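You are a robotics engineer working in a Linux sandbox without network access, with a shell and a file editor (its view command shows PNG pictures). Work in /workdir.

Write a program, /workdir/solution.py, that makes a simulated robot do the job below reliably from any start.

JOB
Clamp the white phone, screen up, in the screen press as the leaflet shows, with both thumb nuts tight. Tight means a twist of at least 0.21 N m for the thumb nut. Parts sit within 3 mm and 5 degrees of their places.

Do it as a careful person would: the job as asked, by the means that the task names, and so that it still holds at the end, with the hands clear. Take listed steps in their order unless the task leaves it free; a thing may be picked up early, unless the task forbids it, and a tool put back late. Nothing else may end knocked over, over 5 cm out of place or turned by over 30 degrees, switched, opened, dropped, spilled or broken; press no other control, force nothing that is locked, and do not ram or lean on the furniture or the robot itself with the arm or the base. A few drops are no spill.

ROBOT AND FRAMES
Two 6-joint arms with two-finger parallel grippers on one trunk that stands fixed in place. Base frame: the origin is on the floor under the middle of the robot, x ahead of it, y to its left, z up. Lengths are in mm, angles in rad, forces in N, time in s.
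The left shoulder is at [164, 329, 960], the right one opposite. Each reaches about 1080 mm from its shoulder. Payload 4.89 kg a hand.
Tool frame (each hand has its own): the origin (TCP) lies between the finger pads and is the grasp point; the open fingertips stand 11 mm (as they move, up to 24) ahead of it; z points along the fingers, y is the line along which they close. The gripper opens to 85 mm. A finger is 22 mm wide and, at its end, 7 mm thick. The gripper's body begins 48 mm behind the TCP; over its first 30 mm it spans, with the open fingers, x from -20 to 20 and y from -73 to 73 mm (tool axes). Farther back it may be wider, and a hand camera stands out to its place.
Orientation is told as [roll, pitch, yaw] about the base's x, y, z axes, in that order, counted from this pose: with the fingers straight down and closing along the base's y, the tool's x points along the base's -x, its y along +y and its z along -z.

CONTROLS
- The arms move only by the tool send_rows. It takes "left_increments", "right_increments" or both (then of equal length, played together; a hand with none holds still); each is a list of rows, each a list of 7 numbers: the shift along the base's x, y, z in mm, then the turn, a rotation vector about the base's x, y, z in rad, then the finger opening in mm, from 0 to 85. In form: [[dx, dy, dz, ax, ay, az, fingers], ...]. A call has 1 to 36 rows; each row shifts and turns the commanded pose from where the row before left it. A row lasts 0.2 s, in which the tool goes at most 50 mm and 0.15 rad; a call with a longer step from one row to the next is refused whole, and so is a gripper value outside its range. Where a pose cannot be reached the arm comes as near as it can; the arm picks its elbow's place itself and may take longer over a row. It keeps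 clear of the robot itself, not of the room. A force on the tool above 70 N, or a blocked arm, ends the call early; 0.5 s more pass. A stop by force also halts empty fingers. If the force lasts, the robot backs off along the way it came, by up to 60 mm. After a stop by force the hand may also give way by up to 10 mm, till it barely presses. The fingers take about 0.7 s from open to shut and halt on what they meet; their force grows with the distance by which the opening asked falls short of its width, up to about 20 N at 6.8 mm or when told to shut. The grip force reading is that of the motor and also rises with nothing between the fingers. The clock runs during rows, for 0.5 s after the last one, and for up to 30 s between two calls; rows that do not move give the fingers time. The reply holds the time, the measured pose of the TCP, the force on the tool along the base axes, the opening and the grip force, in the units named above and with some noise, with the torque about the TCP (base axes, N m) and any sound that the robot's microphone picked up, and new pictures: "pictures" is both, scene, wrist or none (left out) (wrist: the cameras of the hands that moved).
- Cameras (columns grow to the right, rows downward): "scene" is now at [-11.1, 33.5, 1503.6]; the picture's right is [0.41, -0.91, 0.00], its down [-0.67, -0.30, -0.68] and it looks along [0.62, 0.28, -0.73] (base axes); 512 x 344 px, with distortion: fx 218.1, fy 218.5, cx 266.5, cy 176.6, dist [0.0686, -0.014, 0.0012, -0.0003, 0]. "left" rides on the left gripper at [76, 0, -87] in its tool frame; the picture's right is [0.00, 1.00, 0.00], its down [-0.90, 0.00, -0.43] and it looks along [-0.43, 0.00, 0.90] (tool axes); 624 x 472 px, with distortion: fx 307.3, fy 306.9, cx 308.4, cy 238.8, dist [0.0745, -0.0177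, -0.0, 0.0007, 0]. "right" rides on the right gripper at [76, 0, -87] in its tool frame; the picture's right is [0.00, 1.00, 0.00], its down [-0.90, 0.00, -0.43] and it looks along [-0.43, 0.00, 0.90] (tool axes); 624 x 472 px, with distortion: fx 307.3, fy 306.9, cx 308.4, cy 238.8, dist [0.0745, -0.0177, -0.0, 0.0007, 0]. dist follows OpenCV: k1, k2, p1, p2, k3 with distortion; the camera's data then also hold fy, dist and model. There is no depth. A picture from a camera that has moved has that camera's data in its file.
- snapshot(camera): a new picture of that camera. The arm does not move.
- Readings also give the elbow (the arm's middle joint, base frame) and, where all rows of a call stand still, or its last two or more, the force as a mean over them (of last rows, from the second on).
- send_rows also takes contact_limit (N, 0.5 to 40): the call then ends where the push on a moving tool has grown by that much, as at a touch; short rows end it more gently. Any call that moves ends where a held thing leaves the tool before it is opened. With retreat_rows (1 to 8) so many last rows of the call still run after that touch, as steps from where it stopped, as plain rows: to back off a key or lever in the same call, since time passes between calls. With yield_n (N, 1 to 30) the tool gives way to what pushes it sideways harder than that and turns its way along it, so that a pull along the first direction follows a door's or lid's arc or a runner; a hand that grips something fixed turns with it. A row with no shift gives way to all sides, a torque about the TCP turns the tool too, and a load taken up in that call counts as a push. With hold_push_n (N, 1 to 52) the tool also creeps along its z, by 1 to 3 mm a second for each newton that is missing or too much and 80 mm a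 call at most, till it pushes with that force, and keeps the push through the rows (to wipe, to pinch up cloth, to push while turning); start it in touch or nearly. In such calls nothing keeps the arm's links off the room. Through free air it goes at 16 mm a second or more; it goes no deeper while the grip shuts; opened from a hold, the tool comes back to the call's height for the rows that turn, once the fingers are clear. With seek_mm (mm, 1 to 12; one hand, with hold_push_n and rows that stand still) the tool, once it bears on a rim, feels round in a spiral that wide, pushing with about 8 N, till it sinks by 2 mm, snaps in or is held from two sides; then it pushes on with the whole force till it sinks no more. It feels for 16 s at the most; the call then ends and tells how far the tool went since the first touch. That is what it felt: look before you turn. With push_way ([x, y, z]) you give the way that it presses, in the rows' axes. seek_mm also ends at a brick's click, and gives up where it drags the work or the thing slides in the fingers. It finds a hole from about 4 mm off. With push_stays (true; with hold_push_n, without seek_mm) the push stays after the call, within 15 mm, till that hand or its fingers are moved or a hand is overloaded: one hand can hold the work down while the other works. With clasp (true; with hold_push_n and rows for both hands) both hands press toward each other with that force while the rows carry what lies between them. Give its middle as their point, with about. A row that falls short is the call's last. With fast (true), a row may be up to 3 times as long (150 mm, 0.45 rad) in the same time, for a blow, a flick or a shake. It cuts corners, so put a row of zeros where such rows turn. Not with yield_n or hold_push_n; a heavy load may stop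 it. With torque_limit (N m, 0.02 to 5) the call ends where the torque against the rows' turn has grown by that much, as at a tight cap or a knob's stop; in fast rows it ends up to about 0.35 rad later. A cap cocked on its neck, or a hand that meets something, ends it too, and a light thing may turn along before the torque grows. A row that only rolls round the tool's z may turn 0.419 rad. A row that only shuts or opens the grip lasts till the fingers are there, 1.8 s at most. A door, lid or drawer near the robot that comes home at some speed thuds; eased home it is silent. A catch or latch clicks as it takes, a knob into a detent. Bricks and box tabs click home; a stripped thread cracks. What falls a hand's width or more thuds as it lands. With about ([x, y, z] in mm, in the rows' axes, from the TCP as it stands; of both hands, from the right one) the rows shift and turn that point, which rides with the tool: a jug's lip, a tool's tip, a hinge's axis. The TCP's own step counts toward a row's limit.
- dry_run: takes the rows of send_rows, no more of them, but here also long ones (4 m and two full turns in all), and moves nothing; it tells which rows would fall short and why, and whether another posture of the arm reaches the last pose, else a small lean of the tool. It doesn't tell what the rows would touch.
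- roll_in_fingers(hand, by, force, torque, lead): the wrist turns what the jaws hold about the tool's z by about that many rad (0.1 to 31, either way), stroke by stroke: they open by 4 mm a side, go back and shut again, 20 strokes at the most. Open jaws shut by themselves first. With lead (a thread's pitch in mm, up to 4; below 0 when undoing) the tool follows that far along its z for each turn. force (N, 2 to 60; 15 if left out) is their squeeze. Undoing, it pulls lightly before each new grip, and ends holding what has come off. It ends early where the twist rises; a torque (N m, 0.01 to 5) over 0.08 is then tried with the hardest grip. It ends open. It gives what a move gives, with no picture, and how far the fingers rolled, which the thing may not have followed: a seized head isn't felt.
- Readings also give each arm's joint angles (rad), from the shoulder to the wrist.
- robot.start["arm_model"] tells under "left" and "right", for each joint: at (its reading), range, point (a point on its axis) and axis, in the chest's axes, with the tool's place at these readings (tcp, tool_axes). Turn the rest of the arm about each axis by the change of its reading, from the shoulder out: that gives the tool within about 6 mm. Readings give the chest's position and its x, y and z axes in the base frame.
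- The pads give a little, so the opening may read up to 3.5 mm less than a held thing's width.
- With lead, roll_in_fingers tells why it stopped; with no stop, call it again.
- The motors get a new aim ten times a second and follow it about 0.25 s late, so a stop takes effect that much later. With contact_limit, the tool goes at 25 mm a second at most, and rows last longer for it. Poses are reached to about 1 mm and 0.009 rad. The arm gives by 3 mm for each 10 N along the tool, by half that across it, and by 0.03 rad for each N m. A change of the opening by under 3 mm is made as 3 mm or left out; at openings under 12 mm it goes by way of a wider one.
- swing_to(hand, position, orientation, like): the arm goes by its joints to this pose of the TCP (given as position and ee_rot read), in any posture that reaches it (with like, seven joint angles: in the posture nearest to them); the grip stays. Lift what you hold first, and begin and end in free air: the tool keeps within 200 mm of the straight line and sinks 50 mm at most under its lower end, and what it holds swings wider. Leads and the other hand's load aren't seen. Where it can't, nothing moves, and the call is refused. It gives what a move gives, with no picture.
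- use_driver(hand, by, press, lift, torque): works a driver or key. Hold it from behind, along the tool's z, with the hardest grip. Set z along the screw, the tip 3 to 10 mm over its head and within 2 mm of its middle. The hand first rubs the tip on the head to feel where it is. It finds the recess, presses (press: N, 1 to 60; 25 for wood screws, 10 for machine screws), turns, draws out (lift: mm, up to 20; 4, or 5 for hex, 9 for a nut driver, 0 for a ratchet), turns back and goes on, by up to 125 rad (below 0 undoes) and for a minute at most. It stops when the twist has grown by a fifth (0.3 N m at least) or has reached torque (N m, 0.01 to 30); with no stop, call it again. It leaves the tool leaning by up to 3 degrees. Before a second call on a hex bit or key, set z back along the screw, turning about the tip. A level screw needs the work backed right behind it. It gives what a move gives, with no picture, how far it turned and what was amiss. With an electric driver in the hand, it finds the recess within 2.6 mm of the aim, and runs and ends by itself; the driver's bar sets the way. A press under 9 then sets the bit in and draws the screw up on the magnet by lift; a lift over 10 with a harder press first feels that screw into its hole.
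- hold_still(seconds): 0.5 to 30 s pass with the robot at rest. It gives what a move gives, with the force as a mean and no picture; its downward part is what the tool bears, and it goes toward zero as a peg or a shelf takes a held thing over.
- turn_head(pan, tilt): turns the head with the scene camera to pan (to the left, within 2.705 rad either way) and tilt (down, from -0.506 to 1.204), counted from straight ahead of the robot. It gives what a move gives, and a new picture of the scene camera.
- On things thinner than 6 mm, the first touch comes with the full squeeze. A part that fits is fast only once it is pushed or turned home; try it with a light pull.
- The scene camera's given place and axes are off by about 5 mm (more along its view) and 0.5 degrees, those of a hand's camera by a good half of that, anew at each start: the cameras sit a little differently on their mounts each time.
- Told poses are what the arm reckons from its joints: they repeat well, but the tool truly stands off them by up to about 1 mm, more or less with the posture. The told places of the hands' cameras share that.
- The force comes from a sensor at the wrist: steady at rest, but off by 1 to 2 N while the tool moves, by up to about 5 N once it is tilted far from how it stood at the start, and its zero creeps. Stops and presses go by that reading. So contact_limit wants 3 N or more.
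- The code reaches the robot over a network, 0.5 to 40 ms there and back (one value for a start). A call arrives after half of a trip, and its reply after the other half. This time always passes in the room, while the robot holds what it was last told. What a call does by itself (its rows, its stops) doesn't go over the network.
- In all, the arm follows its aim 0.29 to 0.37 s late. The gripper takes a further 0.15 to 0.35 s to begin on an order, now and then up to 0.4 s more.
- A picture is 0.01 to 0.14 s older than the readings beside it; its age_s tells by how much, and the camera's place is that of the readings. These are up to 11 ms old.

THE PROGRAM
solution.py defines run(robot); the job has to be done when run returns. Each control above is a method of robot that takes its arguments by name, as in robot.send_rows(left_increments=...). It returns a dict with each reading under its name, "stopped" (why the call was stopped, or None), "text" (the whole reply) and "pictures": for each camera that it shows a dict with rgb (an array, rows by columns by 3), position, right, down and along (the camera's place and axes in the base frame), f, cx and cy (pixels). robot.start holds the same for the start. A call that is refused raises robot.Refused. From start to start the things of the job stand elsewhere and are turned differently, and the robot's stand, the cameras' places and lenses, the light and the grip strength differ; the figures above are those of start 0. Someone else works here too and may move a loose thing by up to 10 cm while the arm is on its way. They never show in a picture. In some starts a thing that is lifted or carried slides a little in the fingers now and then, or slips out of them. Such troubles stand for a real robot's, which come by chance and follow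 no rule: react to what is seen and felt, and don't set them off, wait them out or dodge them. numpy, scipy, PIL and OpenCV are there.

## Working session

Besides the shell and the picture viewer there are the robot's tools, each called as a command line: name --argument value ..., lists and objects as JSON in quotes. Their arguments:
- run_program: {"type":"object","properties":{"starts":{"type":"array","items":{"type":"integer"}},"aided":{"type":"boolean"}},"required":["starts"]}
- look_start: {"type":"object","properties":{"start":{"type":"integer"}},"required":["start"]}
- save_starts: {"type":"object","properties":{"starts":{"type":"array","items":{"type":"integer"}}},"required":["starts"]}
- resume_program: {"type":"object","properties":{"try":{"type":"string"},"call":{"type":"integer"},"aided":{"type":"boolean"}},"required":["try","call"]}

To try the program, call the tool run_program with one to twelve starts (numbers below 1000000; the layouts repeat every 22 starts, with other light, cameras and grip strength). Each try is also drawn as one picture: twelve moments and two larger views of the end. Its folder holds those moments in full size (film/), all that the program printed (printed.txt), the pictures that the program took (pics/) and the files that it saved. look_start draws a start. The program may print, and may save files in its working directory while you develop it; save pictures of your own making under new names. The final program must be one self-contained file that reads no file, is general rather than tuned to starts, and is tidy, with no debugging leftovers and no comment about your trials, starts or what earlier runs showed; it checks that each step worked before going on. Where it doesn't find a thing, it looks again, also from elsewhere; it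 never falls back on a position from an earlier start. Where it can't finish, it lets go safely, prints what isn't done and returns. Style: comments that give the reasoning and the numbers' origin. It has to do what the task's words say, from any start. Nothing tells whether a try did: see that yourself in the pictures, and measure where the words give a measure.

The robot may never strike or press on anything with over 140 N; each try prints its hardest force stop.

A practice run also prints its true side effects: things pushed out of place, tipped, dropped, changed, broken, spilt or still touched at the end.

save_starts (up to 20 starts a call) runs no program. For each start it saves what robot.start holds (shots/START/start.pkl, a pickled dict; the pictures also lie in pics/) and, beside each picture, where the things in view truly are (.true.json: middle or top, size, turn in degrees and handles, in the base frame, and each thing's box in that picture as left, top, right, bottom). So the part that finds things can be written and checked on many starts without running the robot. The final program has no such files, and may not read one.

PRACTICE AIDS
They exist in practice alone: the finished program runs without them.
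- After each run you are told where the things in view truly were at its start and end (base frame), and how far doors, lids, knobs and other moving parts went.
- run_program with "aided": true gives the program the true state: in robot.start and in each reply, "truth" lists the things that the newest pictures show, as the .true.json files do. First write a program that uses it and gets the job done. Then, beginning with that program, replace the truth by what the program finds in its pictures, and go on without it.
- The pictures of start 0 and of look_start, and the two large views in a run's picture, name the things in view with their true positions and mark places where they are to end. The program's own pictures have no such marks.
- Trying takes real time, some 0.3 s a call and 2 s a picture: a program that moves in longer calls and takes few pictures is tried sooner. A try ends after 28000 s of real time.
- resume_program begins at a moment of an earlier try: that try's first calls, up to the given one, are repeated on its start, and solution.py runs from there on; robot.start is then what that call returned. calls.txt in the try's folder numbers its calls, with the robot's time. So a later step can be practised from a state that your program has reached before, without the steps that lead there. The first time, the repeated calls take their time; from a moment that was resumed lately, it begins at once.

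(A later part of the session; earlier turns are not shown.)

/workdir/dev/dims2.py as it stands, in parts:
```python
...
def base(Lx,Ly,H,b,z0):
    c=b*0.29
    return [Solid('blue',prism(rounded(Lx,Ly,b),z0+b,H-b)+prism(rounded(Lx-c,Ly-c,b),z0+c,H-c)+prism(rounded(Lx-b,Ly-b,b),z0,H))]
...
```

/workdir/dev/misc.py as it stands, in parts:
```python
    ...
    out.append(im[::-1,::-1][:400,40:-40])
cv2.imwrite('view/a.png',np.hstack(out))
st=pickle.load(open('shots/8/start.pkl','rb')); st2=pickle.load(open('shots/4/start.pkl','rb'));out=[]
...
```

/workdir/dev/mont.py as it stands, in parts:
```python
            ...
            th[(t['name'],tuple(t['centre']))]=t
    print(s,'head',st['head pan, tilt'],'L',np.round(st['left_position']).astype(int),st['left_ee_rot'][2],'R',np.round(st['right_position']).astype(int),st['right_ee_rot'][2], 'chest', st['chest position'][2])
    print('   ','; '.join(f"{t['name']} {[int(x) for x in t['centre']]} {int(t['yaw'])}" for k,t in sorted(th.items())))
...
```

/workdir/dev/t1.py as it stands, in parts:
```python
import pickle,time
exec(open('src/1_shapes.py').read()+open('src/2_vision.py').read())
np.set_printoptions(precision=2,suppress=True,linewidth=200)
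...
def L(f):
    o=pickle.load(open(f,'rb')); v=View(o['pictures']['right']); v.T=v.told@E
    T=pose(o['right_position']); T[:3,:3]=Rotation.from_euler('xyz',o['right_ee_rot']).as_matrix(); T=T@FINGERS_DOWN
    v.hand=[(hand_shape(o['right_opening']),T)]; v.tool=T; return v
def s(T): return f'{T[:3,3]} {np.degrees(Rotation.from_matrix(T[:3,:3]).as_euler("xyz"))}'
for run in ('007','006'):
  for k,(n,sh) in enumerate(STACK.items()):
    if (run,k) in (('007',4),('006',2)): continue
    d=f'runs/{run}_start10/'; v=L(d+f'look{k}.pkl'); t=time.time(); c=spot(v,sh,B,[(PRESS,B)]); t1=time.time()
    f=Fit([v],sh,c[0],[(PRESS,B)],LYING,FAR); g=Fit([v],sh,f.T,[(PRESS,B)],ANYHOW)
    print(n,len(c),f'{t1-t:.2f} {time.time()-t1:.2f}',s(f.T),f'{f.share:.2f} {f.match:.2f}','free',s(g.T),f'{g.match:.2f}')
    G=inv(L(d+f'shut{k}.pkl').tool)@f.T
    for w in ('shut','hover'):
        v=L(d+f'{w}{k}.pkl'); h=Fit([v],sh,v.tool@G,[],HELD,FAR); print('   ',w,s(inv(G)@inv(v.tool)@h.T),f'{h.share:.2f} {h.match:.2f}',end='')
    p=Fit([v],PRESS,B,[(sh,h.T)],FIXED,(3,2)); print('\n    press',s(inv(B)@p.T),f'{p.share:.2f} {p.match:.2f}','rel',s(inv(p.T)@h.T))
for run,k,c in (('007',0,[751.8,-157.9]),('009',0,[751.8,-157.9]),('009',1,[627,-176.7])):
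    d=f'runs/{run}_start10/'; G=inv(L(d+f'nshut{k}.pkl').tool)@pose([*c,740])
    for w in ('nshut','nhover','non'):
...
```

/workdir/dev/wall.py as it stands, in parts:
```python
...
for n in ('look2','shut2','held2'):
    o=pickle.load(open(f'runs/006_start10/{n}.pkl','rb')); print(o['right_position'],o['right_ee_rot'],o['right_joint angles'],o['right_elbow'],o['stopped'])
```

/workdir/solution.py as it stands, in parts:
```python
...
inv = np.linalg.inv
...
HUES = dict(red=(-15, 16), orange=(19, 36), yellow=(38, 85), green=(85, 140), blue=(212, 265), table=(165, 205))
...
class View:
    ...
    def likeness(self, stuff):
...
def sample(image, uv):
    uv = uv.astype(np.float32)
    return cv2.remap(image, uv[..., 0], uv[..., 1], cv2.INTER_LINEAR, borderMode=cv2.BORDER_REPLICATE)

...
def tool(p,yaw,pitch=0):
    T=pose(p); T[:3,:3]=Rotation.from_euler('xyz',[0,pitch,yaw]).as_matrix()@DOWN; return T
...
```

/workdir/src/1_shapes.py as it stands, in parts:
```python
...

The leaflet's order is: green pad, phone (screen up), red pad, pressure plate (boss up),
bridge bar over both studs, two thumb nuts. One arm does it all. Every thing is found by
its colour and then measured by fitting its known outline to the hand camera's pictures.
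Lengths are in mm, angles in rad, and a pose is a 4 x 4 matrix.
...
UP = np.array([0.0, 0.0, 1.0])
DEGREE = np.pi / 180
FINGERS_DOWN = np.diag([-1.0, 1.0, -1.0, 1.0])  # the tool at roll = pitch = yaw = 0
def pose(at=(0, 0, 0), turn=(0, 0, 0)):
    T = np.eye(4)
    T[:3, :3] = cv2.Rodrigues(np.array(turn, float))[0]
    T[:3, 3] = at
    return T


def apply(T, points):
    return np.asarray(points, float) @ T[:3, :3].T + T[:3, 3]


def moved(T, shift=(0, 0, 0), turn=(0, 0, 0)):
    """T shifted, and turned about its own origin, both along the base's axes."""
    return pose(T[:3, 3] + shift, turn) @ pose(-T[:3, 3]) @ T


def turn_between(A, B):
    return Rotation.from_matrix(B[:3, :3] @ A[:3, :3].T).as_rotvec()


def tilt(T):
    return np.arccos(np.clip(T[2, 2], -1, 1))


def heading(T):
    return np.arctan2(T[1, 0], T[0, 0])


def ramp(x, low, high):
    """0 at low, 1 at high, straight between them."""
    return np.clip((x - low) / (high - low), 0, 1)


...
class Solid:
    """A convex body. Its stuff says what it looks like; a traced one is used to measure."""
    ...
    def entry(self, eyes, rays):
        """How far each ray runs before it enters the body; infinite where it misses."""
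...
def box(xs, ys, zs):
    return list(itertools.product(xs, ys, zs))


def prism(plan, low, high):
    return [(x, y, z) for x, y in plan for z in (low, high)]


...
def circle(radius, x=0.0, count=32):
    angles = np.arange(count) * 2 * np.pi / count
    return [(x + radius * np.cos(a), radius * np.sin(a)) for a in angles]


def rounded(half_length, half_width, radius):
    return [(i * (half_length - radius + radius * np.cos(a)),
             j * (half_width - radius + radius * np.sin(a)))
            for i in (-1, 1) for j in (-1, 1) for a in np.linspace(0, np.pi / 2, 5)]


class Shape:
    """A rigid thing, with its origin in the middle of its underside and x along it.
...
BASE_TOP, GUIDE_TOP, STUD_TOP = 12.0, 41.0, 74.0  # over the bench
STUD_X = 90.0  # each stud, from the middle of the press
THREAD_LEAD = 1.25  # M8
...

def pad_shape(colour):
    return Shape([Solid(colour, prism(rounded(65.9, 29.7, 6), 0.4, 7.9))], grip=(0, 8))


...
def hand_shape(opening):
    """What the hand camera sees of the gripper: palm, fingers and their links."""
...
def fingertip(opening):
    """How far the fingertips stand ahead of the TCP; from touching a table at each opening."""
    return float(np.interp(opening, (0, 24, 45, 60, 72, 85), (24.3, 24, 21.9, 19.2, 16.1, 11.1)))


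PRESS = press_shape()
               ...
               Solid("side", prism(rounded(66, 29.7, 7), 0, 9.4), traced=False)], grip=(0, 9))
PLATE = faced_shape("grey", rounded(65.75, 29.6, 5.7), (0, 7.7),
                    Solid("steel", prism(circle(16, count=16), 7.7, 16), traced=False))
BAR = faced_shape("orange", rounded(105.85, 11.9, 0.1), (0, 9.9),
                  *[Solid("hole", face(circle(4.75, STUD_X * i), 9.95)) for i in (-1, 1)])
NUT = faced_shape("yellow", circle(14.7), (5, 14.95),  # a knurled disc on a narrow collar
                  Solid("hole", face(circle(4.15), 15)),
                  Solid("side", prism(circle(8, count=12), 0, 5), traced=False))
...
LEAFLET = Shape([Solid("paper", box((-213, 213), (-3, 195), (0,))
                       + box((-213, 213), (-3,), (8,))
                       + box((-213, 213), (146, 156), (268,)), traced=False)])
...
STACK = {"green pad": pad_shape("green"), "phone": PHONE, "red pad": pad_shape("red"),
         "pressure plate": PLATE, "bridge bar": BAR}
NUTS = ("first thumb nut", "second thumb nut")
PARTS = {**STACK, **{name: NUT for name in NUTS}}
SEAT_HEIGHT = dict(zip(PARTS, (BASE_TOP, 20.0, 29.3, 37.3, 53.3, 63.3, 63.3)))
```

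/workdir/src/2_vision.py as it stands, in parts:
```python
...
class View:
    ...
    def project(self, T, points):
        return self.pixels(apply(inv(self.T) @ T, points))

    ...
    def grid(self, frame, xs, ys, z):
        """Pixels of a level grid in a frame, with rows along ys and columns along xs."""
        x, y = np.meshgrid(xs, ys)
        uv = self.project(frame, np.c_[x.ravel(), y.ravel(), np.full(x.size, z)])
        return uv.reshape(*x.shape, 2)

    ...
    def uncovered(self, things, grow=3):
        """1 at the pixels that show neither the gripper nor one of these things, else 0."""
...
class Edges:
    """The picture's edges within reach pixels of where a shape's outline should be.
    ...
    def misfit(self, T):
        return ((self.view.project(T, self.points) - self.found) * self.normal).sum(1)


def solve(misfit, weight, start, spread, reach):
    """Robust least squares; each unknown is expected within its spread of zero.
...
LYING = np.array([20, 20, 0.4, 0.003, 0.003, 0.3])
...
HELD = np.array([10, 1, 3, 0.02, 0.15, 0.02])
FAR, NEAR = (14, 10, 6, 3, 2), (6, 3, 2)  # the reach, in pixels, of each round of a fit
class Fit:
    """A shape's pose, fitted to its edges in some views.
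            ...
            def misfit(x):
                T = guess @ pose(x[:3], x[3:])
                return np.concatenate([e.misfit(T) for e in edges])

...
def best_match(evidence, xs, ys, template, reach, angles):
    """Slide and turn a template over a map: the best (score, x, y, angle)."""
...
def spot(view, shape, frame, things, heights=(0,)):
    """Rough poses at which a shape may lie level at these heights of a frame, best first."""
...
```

```bash
cd /workdir; cat > dev/t2.py <<'E'
src=open('dev/t1.py').read(); exec(src[:src.index("for run in")])
for run,k,c in (('007',0,[751.8,-157.9]),('009',0,[751.8,-157.9])):
    d=f'runs/{run}_start10/'; G=inv(L(d+f'nshut{k}.pkl').tool)@pose([*c,740]); M0=None
    for w in ('nshut','nhover','non'):
        v=L(d+f'{w}{k}.pkl'); h=Fit([v],NUT,v.tool@G,[],HELD,FAR); M=inv(v.tool)@v.told; M0=M if M0 is None else M0
        print(w,'nut in cam',(inv(v.T)@h.T)[:3,3],'cam in tool',M[:3,3],turn_between(M0,M)*1000,'tcp in cam',inv(M)[:3,3])
out=[]
for k,sh in ((0,STACK['green pad']),(3,PLATE)):
    d='runs/006_start10/'; v=L(d+f'look{k}.pkl'); f=Fit([v],sh,spot(v,sh,B,[(PRESS,B)])[0],[(PRESS,B)],LYING,FAR)
    v=L(d+f'shut{k}.pkl'); f=Fit([v],sh,f.T,[],LYING*[1,1,.1,.1,.1,1],FAR); e=Edges(v,sh,f.T,[],4); m=e.misfit(f.T)
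    im=cv2.resize((255*(v.rgb[:,:,::-1]/255)**.7).astype(np.uint8),None,fx=2,fy=2,interpolation=cv2.INTER_CUBIC)
    for p,q,n,w in zip(v.project(f.T,e.points),m,e.normal,e.weight):
        cv2.line(im,tuple((2*p+.5).astype(int)),tuple((2*p+.5-q*n*12).astype(int)),(0,0,255) if w>.2 else (255,0,255),2 if w<=.2 else 1)
    out.append(im[180:900,380:860][::-1,::-1])
cv2.imwrite('view/a.png',np.hstack(out))
E
python3 dev/t2.py
```

```text
nshut nut in cam [ -0.96  20.63 125.45] cam in tool [ 76.83  -0.17 -86.75] [0. 0. 0.] tcp in cam [  0.19  31.97 111.38]
nhover nut in cam [ -1.04  20.77 125.6 ] cam in tool [ 76.63  -0.17 -87.05] [-0.1   0.09 -0.02] tcp in cam [  0.18  31.67 111.57]
non nut in cam [ -1.03  19.73 125.01] cam in tool [ 76.97   0.53 -87.09] [ 0.59 -0.58  0.34] tcp in cam [ -0.44  31.89 111.76]
nshut nut in cam [ -0.93  20.89 126.82] cam in tool [ 76.63   0.19 -86.92] [0. 0. 0.] tcp in cam [ -0.21  31.69 111.46]
nhover nut in cam [ -0.97  20.73 126.52] cam in tool [ 76.83  -0.02 -87.15] [-0.79  1.23  0.93] tcp in cam [  0.01  31.9  111.72]
non nut in cam [ -0.91  21.23 127.25] cam in tool [ 76.5    0.18 -87.2 ] [ 0.23 -0.21  0.87] tcp in cam [ -0.11  31.42 111.66]
```

View /workdir/view/a.png

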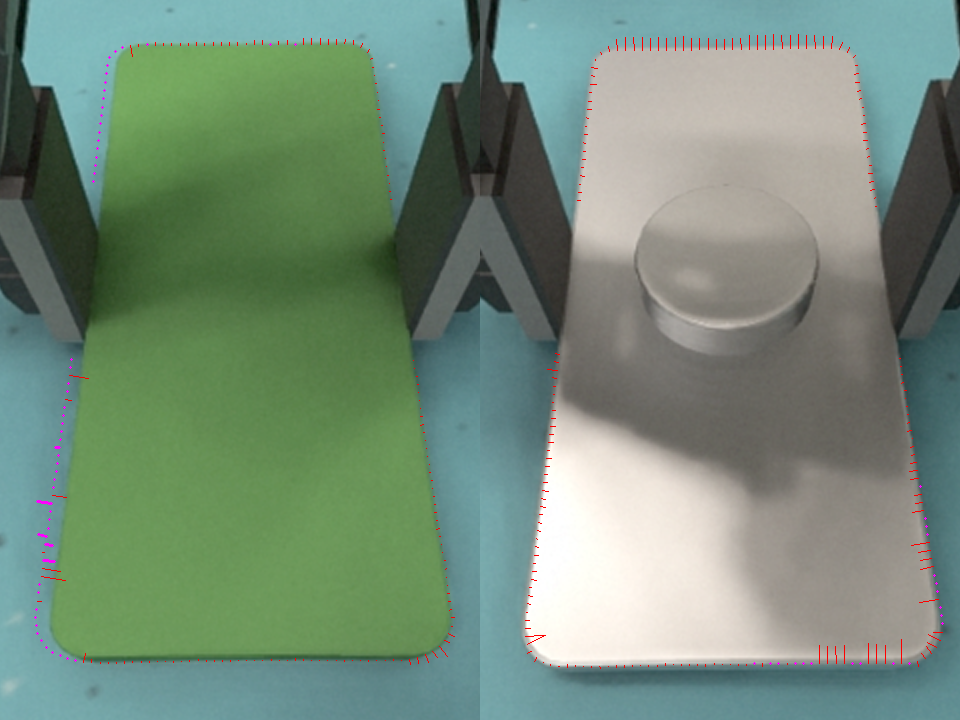

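```bash
cd /workdir; python3 - <<'E'
s=open('src/1_shapes.py').read()
s=s.replace('''def pad_shape(colour):
    return Shape([Solid(colour, prism(rounded(65.9, 29.7, 6), 0.4, 7.9))], grip=(0, 8))
''','''def pad_shape(colour, width=59.4):
    return Shape([Solid(colour, prism(rounded(65.9, width / 2, 6), 0.4, 8))], grip=(0, 8))
''')
s=s.replace('rounded(65.75, 29.6, 5.7), (0, 7.7)','rounded(65.8, 29.6, 5.7), (0, 7.8)').replace('count=16), 7.7, 16)','count=16), 7.8, 16)')
open('src/1_shapes.py','w').write(s)
E
cat > src/3_arm.py <<'E'

# --------------------------------------------------------------------------------- arm

class Setback(Exception):
    """A step did not work, but it can be tried again after a new look."""


class Failure(Exception):
    """The job cannot be finished."""


class Arm:
    """One arm: its readings, its geometry, and moves along given poses."""

    AIM_STEP, TURN_STEP = 1.0, 0.5 * DEGREE  # the motors take their aim in steps of this size

    def __init__(self, robot, hand):
        self.robot, self.hand = robot, hand
        model = robot.start["arm_model"][hand]
        joint, across = np.array(model["point"]), np.array(model["axis"][1])
        self.base = joint[0] + robot.start["chest position"]
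        self.links = sum(norm(np.cross(joint[b] - joint[a], across)) for a, b in ((1, 3), (3, 4)))
        self.forearm_aside, self.wrist_aside = (joint[4:6] - joint[0]) @ across
        self.knuckle = abs((joint[6] - joint[5]) @ model["axis"][5])
        self.tool = (model["tcp"] - joint[5]) @ model["tool_axes"][2]
        self.note(robot.start)
        self.aim, self.fingers = self.T, min(self.opening, 85.0)

    def note(self, reply):
        turn = Rotation.from_euler("xyz", reply[self.hand + "_ee_rot"]).as_rotvec()
        self.T = pose(reply[self.hand + "_position"], turn) @ FINGERS_DOWN
        self.opening = reply[self.hand + "_opening"]
        self.force = np.array(reply[self.hand + "_force"])
        self.torque = np.array(reply[self.hand + "_ft_torque"])

    def stance(self, T):
        """A pose as the arm makes it.

        Gives [swing of the shoulder, the wrist's distance, the TCP's height, the three wrist
        angles], where the forearm ends, and how much more the elbow could stretch.
        """
        wrist = T[:3, 3] - self.tool * T[:3, 2] - self.base
        swing = np.arctan2(wrist[1], wrist[0]) - np.arcsin(
            np.clip(self.wrist_aside / norm(wrist[:2]), -1, 1))
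        out, across, _ = pose(turn=swing * UP)[:3, :3].T
        pitch = np.arctan2(T[:3, 2] @ out, -T[2, 2])
        lean = np.arcsin(np.clip(T[:3, 2] @ across, -1, 1))
        knuckle = out * np.cos(pitch) + UP * np.sin(pitch)
        twist = np.arctan2(-knuckle @ T[:3, 1], -knuckle @ T[:3, 0])
        wrist = wrist - self.knuckle * knuckle
        forearm_end = self.base + wrist + (self.forearm_aside - self.wrist_aside) * across
        slack = self.links - np.hypot(wrist @ out, wrist[2])
        return np.array([swing, wrist @ out, T[2, 3], pitch, lean, twist]), forearm_end, slack

    def from_stance(self, stance):
        """The pose of a stance, drawn in where the elbow would have to be quite straight."""
        swing, distance, height, pitch, lean, twist = stance
        hand = (pose(turn=(0, -pitch, 0)) @ pose((self.knuckle, 0, 0), (lean, 0, 0))
                @ pose((0, 0, -self.tool), twist * UP) @ FINGERS_DOWN)
        rise = height - hand[2, 3] - self.base[2]
        distance = min(distance, np.sqrt(max((self.links - 3) ** 2 - rise ** 2, 0)))
        return pose(self.base, swing * UP) @ pose((distance, self.wrist_aside, rise)) @ hand

    def follow(self, poses, speed=25.0, spin=0.13, rest=1, **limit):
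        """Go straight from pose to pose at speed mm a row. False if a given limit ended it."""
        rows, at = [], self.aim
        for T in poses:
            shift, turn = T[:3, 3] - at[:3, 3], turn_between(at, T)
            count = max(1, int(np.ceil(max(norm(shift) / speed, norm(turn) / spin))))
            rows += [(np.r_[shift, turn] / count).tolist() + [self.fingers]] * count
            at = T
        rows += [[0.0] * 6 + [self.fingers]] * rest
        for first in range(0, len(rows), 36):
            reply = self.robot.send_rows(**{self.hand + "_increments": rows[first:first + 36]},
                                         **limit)
            self.note(reply)
            if reply["stopped"]:
                self.aim = self.T
                if limit and "asked" in reply["stopped"]:
                    return False
                raise Setback(reply["stopped"])
        self.aim = at
        if norm(at[:3, 3] - self.T[:3, 3]) > 8 or norm(turn_between(at, self.T)) > 0.06:
            self.aim = self.T
            raise Setback("the arm fell short")
        return True

    def shift(self, by, **options):
        return self.follow([moved(self.aim, by)], **options)

    def settle(self, goal):
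        """Step the aim till the measured pose is the nearest one that the motors can take."""
        for _ in range(3):
            shift, turn = goal[:3, 3] - self.T[:3, 3], turn_between(self.T, goal)
            shift[np.abs(shift) < 0.55 * self.AIM_STEP] = 0
            turn[np.abs(turn) < 0.65 * self.TURN_STEP] = 0
            if not shift.any() and not turn.any():
                return
            self.follow([moved(self.aim, shift, turn)])

    def set_fingers(self, opening):
        if opening != self.fingers:
            self.fingers = float(opening)
            self.follow([])

    def roll(self, **how):
        """Turn a nut between the fingers along its thread; gives the angle rolled."""
        reply = self.robot.roll_in_fingers(hand=self.hand, lead=THREAD_LEAD, **how)
        self.note(reply)
        self.aim, self.fingers = self.T, float(np.clip(self.opening, 0, 85))
        return reply["fingers rolled"]


def hand_points(*openings):
    """Points over the gripper and its camera (tool frame), and the gap that each must keep."""
    fingers, body = [], []
    for opening, j in itertools.product(openings, (-1, 1)):
        end, half = fingertip(opening), opening / 2
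        for back, thick in ((0, 7), (5, 8.5), (10, 10), (20, 13), (30, 14)):
            fingers += box(np.linspace(-11, 11, 5), j * (half + np.linspace(0, thick, 3)),
                           (end - back,))
        body += box((-15, 0, 15), j * (half + np.linspace(0, 31, 4)), (end - 38,))
    body += box((-20, -7, 7, 20), np.linspace(-73, 73, 12), (-48, -78))
    body += [(x, y, z) for x, y in circle(45, count=16) for z in (-80, -110, -150, -200, -250)]
    body += box(np.linspace(52, 102, 5), np.linspace(-22, 22, 4), (-76, -112))  # the camera
    return np.array(fingers + body), np.r_[np.full(len(fingers), 0.3), np.full(len(body), 8.0)]

E
cat > src/4_bench.py <<'E'

# ------------------------------------------------------------------------------- bench

class Bench:
    """What is known of the workplace.

    frame is the press's pose: x along it to the right, y away from the robot, z = 0 on the
    bench top. The maps are laid out in that frame.
    """

    XS, YS = np.arange(-640.0, 640, 2), np.arange(-400.0, 440, 2)
    STRANGER_HEIGHT = 32  # taken for what is no part of the kit: the tray stands 28 mm high

    def __init__(self, frame):
        self.frame, self.leaflet = frame, None
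        self.loose, self.seated = {}, {}  # poses by name; a part in neither has to be found
        self.cover = np.zeros((len(self.YS), len(self.XS)), np.int8)  # bare 1, covered -1
        self.left = self.right = self.front = 0.0

    def things(self, without=None):
        known = [(PRESS, self.frame)] + ([] if self.leaflet is None else [(LEAFLET, self.leaflet)])
        return known + [(PARTS[name], T) for name, T in {**self.loose, **self.seated}.items()
                        if name != without]

    def local(self, T):
        return inv(self.frame) @ T

    def find_leaflet(self, views):
        """Find the leaflet by its lower edge: white margin behind, bench before and beside."""
        def template(x, y):
            return ((np.abs(x) < 210) & (np.abs(y - 8) < 6),
                    (np.abs(x) < 245) & (np.abs(y) < 14) & ((y < -2) | (np.abs(x) > 216)))

        ys, total, seen = np.arange(30.0, 330, 2), 0, 0
        for view in views:
            uv, free = view.grid(self.frame, self.XS, ys, 0), view.uncovered([(PRESS, self.frame)])
            total = total + sample((view.likeness("grey") - view.likeness("table")) * free, uv)
            seen = seen + sample(free, uv)
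        score, x, y, angle = best_match(total / np.maximum(seen, 1), self.XS, ys, template, 250,
                                        np.arange(-30, 31, 1.5) * DEGREE)
        if score > 0.5:
            self.leaflet = self.frame @ pose((x, y, 0), angle * UP)

    def sketch(self, view):
        """First map of the bench top, from the scene camera."""
        colours = sample(view.rgb, view.grid(self.frame, self.XS, self.YS, 0))
        hue, saturation, value = cv2.split(cv2.cvtColor(cv2.blur(colours, (3, 3)),
                                                        cv2.COLOR_RGB2HSV))
        low, high = HUES["table"]
        bare = (hue > low) & (hue < high) & (saturation > 0.25) & (value > 60)
        bare &= np.abs(hue - np.median(hue[bare])) < 8  # the arms' caps are a little bluer
        self.cover[bare] = 1
        self.find_edges()

    def find_edges(self):
        bare = cv2.morphologyEx((self.cover > 0).astype(np.uint8), cv2.MORPH_OPEN, np.ones((5, 5)))
        rows = [self.XS[row > 0] for row in bare[np.abs(self.YS + 60) < 170] if row.any()]
        columns = [self.YS[line > 0] for line in bare.T[np.abs(self.XS) < 280] if line.any()]
        self.left = np.percentile([row[0] for row in rows], 30)
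        self.right = np.percentile([row[-1] for row in rows], 70)
        self.front = np.percentile([line[0] for line in columns], 30)

    def search(self, view, name, heights=(0,)):
        """The pose of a part anywhere in a view, or None."""
        shape, others, best = PARTS[name], self.things(name), (0, None)
        for guess in spot(view, shape, self.frame, others, heights)[:2 + 2 * len(heights)]:
            tries = [(0, ANYHOW)] if len(heights) > 1 else []
            if abs(self.local(guess)[2, 3]) < 1:
                tries.append((0.12, LYING))  # lying flat on the bench is the likelier pose
            for bonus, spread in tries:
                fit = Fit([view], shape, guess, others, spread, FAR)
                x, y, z = self.local(fit.T)[:3, 3]
                if (fit.good and fit.share > 0.55 and fit.match + bonus > best[0]
                        and self.left < x < self.right and y > self.front - 25 and -9 < z < 90):
                    best = (fit.match + bonus, fit.T)
        return best[1]

    def observe(self, view, held=None):
        """Bring the loose parts and the map up to date from a picture of the hand camera."""
        for name, T in list(self.loose.items()):
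            if norm(T[:3, 3] - view.T[:3, 3]) < 420:
                fit = Fit([view], PARTS[name], T, self.things(name), LYING, NEAR)
                if fit.share > 0.55 and fit.good:
                    self.loose[name] = fit.T
                elif fit.share > 0.4 and fit.match < 0.4:
                    del self.loose[name]
        for name in PARTS:
            if name not in self.loose and name not in self.seated and name != held:
                T = self.search(view, name)
                if T is not None:
                    self.loose[name] = T
        uv = view.grid(self.frame, self.XS, self.YS, 0)
        x, y, z = self.local(view.T)[:3, 3]
        steep = np.hypot(*np.meshgrid(self.XS - x, self.YS - y)) < 1.3 * z
        seen = steep & (sample(view.uncovered(self.things(), grow=5), uv) > 0.99)
        self.cover[seen] = np.where(sample(view.likeness("table"), uv) > 0.3, 1, -1)[seen]

    def cells(self, points):
        """Column and row in the height map (1 mm cells) of points in the bench's frame."""
        cells = np.round(points[:, :2] - (self.XS[0], self.YS[0])).astype(np.int32)
        return np.clip(cells, 0, (2 * len(self.XS) - 1, 2 * len(self.YS) - 1))

    def heights(self, without=None, grow=2):
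        """How high things stand on each square mm, each grown sideways by grow mm."""
        covered = (self.cover < 0) & (self.YS[:, None] > self.front + 12)
        covered = cv2.resize(covered.astype(np.uint8), None, fx=2, fy=2,
                             interpolation=cv2.INTER_NEAREST)
        for shape, T in self.things():
            plan = cv2.convexHull(self.cells(apply(self.local(T), shape.corners)))
            cv2.fillConvexPoly(covered, plan, 0)
            cv2.polylines(covered, [plan], True, 0, 9)
        covered = cv2.morphologyEx(covered, cv2.MORPH_OPEN, np.ones((9, 9)))  # specks, shadows
        ground = covered.astype(np.float32) * self.STRANGER_HEIGHT
        for shape, T in self.things(without):
            own = inv(T) @ self.frame
            for solid in shape.solids:
                cells = self.cells(apply(self.local(T), solid.corners))
                (c0, r0), (c1, r1) = cells.min(0), cells.max(0) + 1
                x, y = np.meshgrid(np.arange(c0, c1) + self.XS[0], np.arange(r0, r1) + self.YS[0])
                sky = apply(own, np.dstack([x, y, np.full(x.shape, 500)]))
                patch = ground[r0:r1, c0:c1]
                np.maximum(patch, 500 - solid.entry(sky, -own[:3, 2]), out=patch)
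        for column, row in self.cells(np.array([(-STUD_X, 0), (STUD_X, 0)])):
            patch = ground[row - 6:row + 7, column - 6:column + 7]  # as wide as the hand's
            np.maximum(patch, STUD_TOP, out=patch)  # points lie apart, so that none misses it
        return cv2.dilate(ground, np.ones((2 * grow + 1,) * 2, np.uint8))

    def headroom(self, ground, T, points, gaps=0):
        """By how much points that ride with T could sink before one of them loses its gap."""
        here = apply(self.local(T), points)
        columns, rows = self.cells(here).T
        return (here[:, 2] - ground[rows, columns] - gaps).min()

    def sideroom(self, points):
        """How far points stay within the bench's ends, beyond which a wall may stand."""
        x = apply(inv(self.frame), points)[..., 0]
        return min(np.min(x) - self.left, self.right - np.max(x))

E
cat > src/5_job.py <<'E'

# --------------------------------------------------------------------------------- job

BENCH_HEIGHT = 740.0  # of a usual bench; only a first guess, the press is measured
ALL_HEIGHTS = (0, 12, 25, 40, 55, 70)  # where a part can come to lie: bench, base, stack, studs
OVER_GRASP = 32  # the last look is taken with the fingertips this far over their place
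TIGHT, TIGHTEN_TO = 0.21, 0.32  # N m: what the job asks, and that with a margin


def grasps(shape):
    """Ways to hold a part, best first: (cost, tool pose in its frame, opening, exact).

    Best is upright in the middle. Far off or by a wall the hand has to lean about the line
    along which the fingers close, which keeps them flat on the part, to take the part off its
    middle, or to lean a little sideways. Only an exact grasp is used to set a part in.
    """
    if shape.round:
        yaws, offsets, rolls = range(0, 360, 15), (0,), (0,)
    else:
        yaws, rolls = (0, 180), (0, 2, -2, 3.5, -3.5)
        offsets = (shape.length / 2 - 16) * np.linspace(-1, 1, 11)
    low, top = shape.grip
    end = fingertip(shape.width)
    finger = np.array(box(np.linspace(-11, 11, 12), (0,), end - np.arange(0, 20, 1.0)))
    corners = box((-11, 11), (-shape.width / 2 - 7, shape.width / 2 + 7), (end,))
    most_pitch, most_offset = (0, 0) if shape.round else (10, 0) if shape is BAR else (20, 20)
    found = []
    for pitch, roll, raised in itertools.product(range(-60, 61, 5), rolls, (0, 2)):
        T = pose(turn=(roll * DEGREE, 0, 0)) @ pose(turn=(0, pitch * DEGREE, 0)) @ FINGERS_DOWN
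        # The fingertips stay just off the bench, and so off the part that this one will lie on.
        gap = (3.5 if shape.round and not pitch else 1.2) + raised
        T = moved(T, (gap - apply(T, corners)[:, 2].min()) * UP)
        touching = apply(T, finger)
        touching = touching[(touching[:, 2] > low) & (touching[:, 2] < top)]
        if raised and roll or not len(touching):
            continue
        T = moved(T, -touching.mean(0) * (1, 1, 0))
        for yaw, offset, spare in itertools.product(yaws, offsets, (12, 6)):
            exact = abs(pitch) <= most_pitch and abs(offset) <= most_offset + 0.5 and not roll
            cost = (abs(pitch) / 10 + abs(offset) / 10 + abs(roll) + raised + (spare < 12) * 0.7
                    + (pitch > 0) * 0.3 + (not exact) * 4)
            found.append((cost, pose((offset, 0, 0), yaw * DEGREE * UP) @ T,
                          shape.width + spare, exact))
    return sorted(found, key=lambda grasp: grasp[0])


class Job:
    def __init__(self, robot):
        self.robot = robot
        self.arm = self.bench = None
        self.camera_error = np.eye(4)  # from the hand camera's told pose to its true one
        self.held = None  # the name of the part in the hand,
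        self.in_hand = self.as_picked = None  # its pose in the tool frame now and at the grasp
        self.studs = {}  # for each nut, the x of its stud
        self.to_do = [*PARTS, "tightening of the thumb nuts"]

    # ---- moving

    def sideroom(self, T, points):
        """How far hand and forearm stay off a wall; the forearm's end is 45 mm in radius."""
        return min(self.bench.sideroom(self.arm.stance(T)[1]) - 45,
                   self.bench.sideroom(apply(T, points)))

    def reaches(self, T, points, slack=5):
        stance, _, stretch = self.arm.stance(T)
        return stretch > slack and abs(stance[5]) < 2.9 and self.sideroom(T, points) > 0

    def route(self, start, goal, ground, points, gaps):
        """Poses from start to goal that pass over everything and keep off the walls, or None.

        Blending the stances keeps every joint in its range. A held part stays as low as it
        can, so that it does not fall far if it slips.
        """
        arm = self.arm
        first, last = arm.stance(start)[0], arm.stance(goal)[0]
        change = np.abs(last - first)
        count = 2 + int(max(norm(goal[:3, 3] - start[:3, 3]) / 11, change[3:].sum() / 0.05))
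        even = np.linspace(0, 1, count)
        timings = (even, ramp(even, 0, 0.6), ramp(even, 0.4, 1))
        least_room = min(0, self.sideroom(start, points), self.sideroom(goal, points)) - 3
        best = (np.inf, None)
        for swing, wrist in itertools.product(timings, timings):
            stances = first + np.c_[swing, even, even, wrist, wrist, wrist] * (last - first)
            path = [arm.from_stance(stance) for stance in stances]
            if min(self.sideroom(T, points) for T in path) < least_room:
                continue
            lift = np.array([max(0, -self.bench.headroom(ground, T, points, gaps)) for T in path])
            z = maximum_filter1d(np.where(lift > 0, stances[:, 2] + lift, 0), 3)
            z = np.maximum(z, stances[:, 2])
            stances[:, 2] = np.minimum(np.maximum.accumulate(z),
                                       np.maximum.accumulate(z[::-1])[::-1])  # no dips
            if z.max() < best[0] - 20:
                best = (z.max(), [arm.from_stance(stance) for stance in stances])
            if lift.max() < 90:
                break
        return best[1]

    def travel(self, goal):
        arm, bench = self.arm, self.bench
        points, gaps = hand_points(arm.opening)
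        if self.held:
            shape = PARTS[self.held]
            under = box(np.linspace(-0.5, 0.5, 13) * shape.length,
                        np.linspace(-0.5, 0.5, 5) * shape.width, (0,))
            points, gaps = np.r_[points, apply(self.in_hand, under)], np.r_[gaps, [0] * len(under)]
        # Any spot may hold a part that has been moved since it was seen.
        ground = np.maximum(bench.heights(grow=12), PLATE.height)
        gaps = gaps + 11
        legs = [self.route(arm.aim, goal, ground, points, gaps)]
        if legs[0] is None:
            hub = bench.frame @ pose((0, -120, 160), np.pi / 2 * UP) @ FINGERS_DOWN
            legs = [self.route(a, b, ground, points, gaps) for a, b in ((arm.aim, hub), (hub, goal))]
            if any(leg is None for leg in legs):
                raise Setback("there is no free way")
        path = [T for leg in legs for T in leg]
        # The arm lags and cuts corners, so the ends of the rise and of the way count twice.
        arm.follow([path[0], *path[::2], path[-1], path[-1], goal], rest=2)

    def lower(self, depth, force):
        """Go straight down till the tool meets that force; gives the way that is left."""
        goal = self.arm.T[2, 3] - depth
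        self.arm.shift(-depth * UP, speed=3, contact_limit=force)
        return self.arm.T[2, 3] - goal

    # ---- looking

    def picture(self):
        arm = self.arm
        view = View(self.robot.snapshot(camera=arm.hand)["pictures"][arm.hand])
        view.T = view.told @ self.camera_error
        view.hand = [(hand_shape(arm.opening), arm.T)]
        return view

    def look_at(self, target, distance, yaw=0.0, pitch=0.0):
        """A picture of a point, from as near to this yaw (from the bench's y) and pitch as goes."""
        bench, (points, gaps) = self.bench, hand_points(85)
        ground = np.maximum(bench.heights(grow=12), PLATE.height)
        # In the tool frame: the camera's place, and its line of sight that clears the fingers.
        aimed = pose(-np.array([76, 0, -87]) - distance * np.array([-0.27, 0, 0.963]))
        options = itertools.product(np.arange(-1.5, 1.6, 0.25), np.arange(0, 0.8, 0.1),
                                    np.arange(-0.45, 0.5, 0.15))
        for turn, lean, roll in sorted(options, key=lambda o: abs(o[0]) / 2 + o[1] + abs(o[2])):
            T = (pose(target, (heading(bench.frame) + np.pi / 2 + yaw + turn) * UP)
                 @ pose(turn=(roll, -pitch - lean, 0)) @ FINGERS_DOWN @ aimed)
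            if (self.reaches(T, points, slack=10) and self.sideroom(T, points) > 12
                    and bench.headroom(ground, T, points, gaps) > 12):
                self.arm.set_fingers(85)
                self.travel(T)
                return self.picture()
        raise Setback("there is no place to look from")

    def find_press(self):
        """Find press, leaflet and bench roughly with the scene camera, and choose the arm."""
        pan, head_tilt = self.robot.start["head pan, tilt"]
        picture, found = self.robot.start["pictures"]["scene"], []
        for turn in (0.3, -0.3, 0.7, -0.7, None):
            scene = View(picture)
            found = spot(scene, PRESS, pose(BENCH_HEIGHT * UP), [])
            if found or turn is None:
                break
            picture = self.robot.turn_head(pan=pan + turn, tilt=head_tilt)["pictures"]["scene"]
        if not found:
            raise Failure("the press is not to be seen")
        self.bench = Bench(facing_away(found[0]))
        self.bench.sketch(scene)
        self.bench.find_leaflet([scene])
        self.arm, idle = sorted((Arm(self.robot, hand) for hand in ("left", "right")),
                                key=lambda arm: norm(arm.base - found[0][:3, 3]))
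        self.park(idle)

    def park(self, idle):
        """Swing the idle arm outward till it is well off all that the working arm sweeps."""
        corners = apply(self.bench.frame, box((-330, 330), (-280, 200), (0,)))
        swept = cv2.convexHull(np.r_[corners, [self.arm.base]][:, :2].astype(np.float32))
        outward, path = np.sign(idle.base[1] - self.arm.base[1]), [idle.T]
        while len(path) < 30 and cv2.pointPolygonTest(swept, path[-1][:2, 3].tolist(), True) > -280:
            T = pose(idle.base, 0.05 * outward * UP) @ pose(-idle.base) @ path[-1]
            x = apply(inv(self.bench.frame), idle.stance(T)[1])[0]
            end = self.bench.right if x > 0 else -self.bench.left
            if end < Bench.XS[-1] - 20 and abs(x) > end - 70:  # the bench ends there
                break
            path.append(T)
        if len(path) > 1:
            idle.follow(path[1:], speed=45)

    def measure_press(self):
        """Measure the press from several sides, and with it how the camera sits on the hand.

        The press stands still while the hand turns and leans, which tells the two apart.
        """
        bench, views = self.bench, []
        for yaw in (0, 0.6, -0.6):
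            view = self.look_at(apply(bench.frame, (0, 0, 20)), 320, yaw, pitch=0.15)
            fits = [Fit([view], PRESS, T, [], ANYHOW * (1, 1, 2, 0.05, 0.05, 1), FAR)
                    for T in spot(view, PRESS, bench.frame, [], (0, -25, 25))[:3]]
            if any(fit.good for fit in fits):
                bench.frame = facing_away(max(fits, key=lambda fit: fit.match).T)
                views.append(view)
                break
        else:
            raise Failure("the hand camera does not find the press")
        bench.find_leaflet(views)
        for yaw, pitch in ((0, 0.5), (1.4, 0.35), (1.4, 0), (-1.4, 0), (-1.4, 0.35)):
            views.append(self.look_at(apply(bench.frame, (0, 0, 20)), 225, yaw, pitch))
        x, guess = np.zeros(12), bench.frame
        spread = np.array([4, 4, 8, 0.01, 0.01, 0.01, 10, 10, 10, 0.0005, 0.0005, 0.05])
        for reach in (20, *FAR, 2):
            edges = [Edges(view, PRESS, bench.frame, [], reach) for view in views]

            def misfit(x):
                self.camera_error, bench.frame = pose(x[:3], x[3:6]), guess @ pose(x[6:9], x[9:])
                for view in views:
                    view.T = view.told @ self.camera_error
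                return np.concatenate([e.misfit(bench.frame) for e in edges])

            x = solve(misfit, np.concatenate([e.weight for e in edges]), x, spread, reach)
            error = misfit(x)
        if np.median(np.abs(error)) > 0.6:
            raise Failure("the pictures of the press do not agree")
        bench.find_leaflet(views)
        for view in views:
            bench.observe(view)

    def survey(self, wanted=None):
        """Look over the bench around the press, till the wanted part is found if one is named."""
        bench = self.bench
        places = [(170, -120), (-170, -120)]
        if wanted:
            places += [(-230, 90), (0, 90), (230, 90), (0, -200), (-400, -100)]
        for x, y in places:
            view = self.look_at(apply(bench.frame, (x, y, 0)), 340)
            bench.observe(view)
            if wanted and wanted not in bench.loose:
                T = bench.search(view, wanted, ALL_HEIGHTS)
                if T is not None:
                    bench.loose[wanted] = T
            if wanted in bench.loose:
                break
        bench.find_edges()

    def locate(self, name):
        """Measure a part from close by; where it is not, look from other sides, then all over."""
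        bench, shape = self.bench, PARTS[name]
        for yaw in (0, 0.9, -0.9, 0.4):
            if name not in bench.loose:
                self.survey(name)
            if name not in bench.loose:
                continue
            guess = bench.loose[name]
            view = self.look_at(guess[:3, 3], 260 if shape is BAR else 220, yaw)
            bench.observe(view)
            fit = Fit([view], shape, guess, bench.things(name), ANYHOW / 5, NEAR)
            T = fit.T if fit.good and fit.match > 0.75 else bench.search(view, name, ALL_HEIGHTS)
            if T is None and fit.good:
                T = fit.T
            if T is not None:
                bench.loose[name] = T
                return view
            if not yaw:
                bench.loose[name] = guess
            else:
                bench.loose.pop(name, None)
        raise Failure(f"the {name} is not to be found")

    # ---- handling

    def seat(self, name, turned=0.0):
        x = self.studs.get(name, 0)
        return self.bench.frame @ pose((x, 0, SEAT_HEIGHT[name]), turned * UP)

    def seat_error(self, name, T):
        """How far a pose is beside a part's seat and above it, and by what angle it is off."""
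        off = inv(self.seat(name)) @ T
        twist = 0 if PARTS[name].round else abs(np.arcsin(off[1, 0]))
        return norm(off[:2, 3]), off[2, 3], max(tilt(off), twist)

    def choose_grasp(self, options, T, ground, slack=5):
        """The best of these grasps that the arm reaches and that has room, or None."""
        best, hands = (np.inf, None), {}
        for option in options:
            cost, grasp, opening, _ = option
            if cost > best[0]:
                break
            if opening not in hands:
                hands[opening] = hand_points(opening, opening - 6)
            (points, gaps), tool = hands[opening], T @ grasp
            if (self.reaches(tool, points, slack)
                    and self.reaches(moved(tool, OVER_GRASP * UP), points, slack)
                    and self.bench.headroom(ground, tool, points, gaps) > 0
                    and apply(grasp, points[gaps > 1])[:, 2].min() > 22):
                stance, _, stretch = self.arm.stance(tool)
                cost += 0.2 * abs(stance[5]) + ramp(stretch, 25, 0)
                if cost < best[0]:
                    best = (cost, option)
        return best[1]

    def pick(self, name, far_view):
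        """Take a part up; tells whether the grasp is one to set it in with."""
        arm, bench, shape = self.arm, self.bench, PARTS[name]
        options, before = grasps(shape), bench.loose[name]
        choice = self.choose_grasp(options, before, bench.heights(name))
        if choice is None:
            raise Setback(f"there is no room to take the {name}")
        _, grasp, opening, exact = choice
        self.travel(moved(before @ grasp, OVER_GRASP * UP))
        view = self.picture()
        others = bench.things(name)
        there = Fit([view], shape, before, others, ANYHOW / 5, FAR)
        bench.observe(view)
        if not there.good or norm(there.T[:3, 3] - before[:3, 3]) > 4:
            bench.loose.setdefault(name, before)
            raise Setback(f"the {name} is not where it was")
        T = bench.loose[name] = Fit([far_view, view], shape, there.T, others, ANYHOW / 5).T
        here = bench.local(T)
        if tilt(here) < 3 * DEGREE and abs(here[2, 3]) < 2:  # it lies flat on the bench
            T = bench.frame @ pose(here[:3, 3] * (1, 1, 0.4), heading(here) * UP)
        goal = T @ grasp
        if bench.headroom(bench.heights(name, grow=0), goal, *hand_points(opening)) < -1.5:
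            raise Setback(f"something has come to lie by the {name}")
        arm.set_fingers(opening)
        arm.follow([moved(goal, (shape.height + 2) * UP)], speed=10)
        arm.settle(moved(goal, (shape.height + 2) * UP))
        if self.lower(arm.T[2, 3] - goal[2, 3], force=8) > 2:
            raise Setback(f"the fingers met something over the {name}")
        arm.set_fingers(0)
        if not -4.5 < arm.opening - shape.width < 2.5:
            raise Setback(f"the fingers did not get the {name}")
        self.held, self.in_hand = name, inv(arm.T) @ T
        self.in_hand[1, 3] = inv(grasp)[1, 3]  # the fingers have centred it
        self.as_picked = self.in_hand
        del bench.loose[name]
        arm.shift(OVER_GRASP * UP, speed=8, rest=2)
        self.measure_held(self.picture())
        return exact

    def measure_held(self, view):
        """See how the part sits in the fingers, where it may have slid. Gives shape and pose."""
        arm, shape = self.arm, PARTS[self.held]
        if arm.opening < shape.width - 6:
            raise Setback(f"the {self.held} has left the fingers")
        if "pad" in self.held:
            shape = pad_shape(shape.stuff, arm.opening + 0.3)  # rubber narrows in the grip
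        guess, best = arm.T @ self.in_hand, None
        for slide, sink, droop in sorted(itertools.product((0, 8, -8), (0, 6), (0, 0.15, -0.15)),
                                         key=np.count_nonzero):
            fit = Fit([view], shape, guess @ pose((slide, 0, -sink), (0, droop, 0)), [], HELD, FAR)
            if best is None or fit.good and fit.match > best.match:
                best = fit
            if best.good and best.match > 0.7:
                break
        if not best.good:
            raise Setback(f"the {self.held} is not seen clearly in the fingers")
        self.in_hand = inv(arm.T) @ best.T
        return shape, best.T

    def let_go(self):
        """Open just clear of the part, and rise."""
        arm, name = self.arm, self.held
        self.bench.loose[name], self.held = arm.T @ self.in_hand, None
        arm.set_fingers(PARTS[name].width + 9)
        self.rise()

    def rise(self):
        stance = self.arm.stance(self.arm.aim)[0]
        self.arm.follow([self.arm.from_stance(stance + (0, 0, OVER_GRASP, 0, 0, 0))], speed=12)

    def put_aside(self):
        """Lay the held part on the nearest bare spot where it can be taken up well."""
        arm, bench, shape = self.arm, self.bench, PARTS[self.held]
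        ground, (points, gaps) = bench.heights(grow=5), hand_points(shape.width + 9, shape.width)
        upright = [option for option in grasps(shape) if option[0] < 0.1]
        plan = np.array(box(np.linspace(-0.5, 0.5, 25) * (shape.length + 14),
                            np.linspace(-0.5, 0.5, 9) * (shape.width + 14), (1,)))
        unseen = cv2.morphologyEx((bench.cover == 0).astype(np.uint8), cv2.MORPH_OPEN,
                                  np.ones((5, 5)))
        here = bench.local(arm.T @ self.as_picked)
        spots = itertools.product(np.arange(-300, 301, 12), np.arange(bench.front + 40, 100, 12),
                                  np.arange(-90, 91, 15) * DEGREE)
        best = (np.inf, None)
        for cost, x, y, turn in sorted((np.hypot(x - here[0, 3], y - here[1, 3]) + 50 * abs(turn),
                                        x, y, turn) for x, y, turn in spots):
            if cost > best[0]:
                break
            spot_here = pose((x, y, 0), (heading(here) + turn) * UP)
            T, footprint = bench.frame @ spot_here, apply(spot_here, plan)
            if footprint[:, 1].min() < bench.front + 15 or bench.headroom(ground, T, plan) < 0:
                continue
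            tool = T @ inv(self.as_picked)
            if (self.reaches(tool, points) and self.reaches(moved(tool, OVER_GRASP * UP), points)
                    and bench.headroom(ground, tool, points, gaps) > -1.5
                    and self.choose_grasp(upright, T, ground, slack=15)
                    and bench.sideroom(T[:3, 3]) > 185):
                columns, rows = bench.cells(footprint).T // 2
                cost += 300 * unseen[rows, columns].mean()
                if cost < best[0]:
                    best = (cost, tool)
        if best[1] is None:
            raise Failure(f"there is no room to lay the {self.held} down")
        self.travel(moved(best[1], OVER_GRASP * UP))
        self.lower(OVER_GRASP + 1.5, force=8)
        self.in_hand = self.as_picked
        self.let_go()

    def line_up(self, name, turned, height):
        """Bring the held part over its seat, its underside at that height over the bench.

        Part and press are measured in the same picture, so the arm's own errors drop out.
        """
        arm, bench = self.arm, self.bench
        over_seat = bench.local(moved(self.seat(name, turned), (height - SEAT_HEIGHT[name]) * UP))
        for _ in range(4):
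            view = self.picture()
            others = [self.measure_held(view)] + bench.things()[1:]
            press = Fit([view], PRESS, bench.frame, others, FIXED, (3, 2)).T
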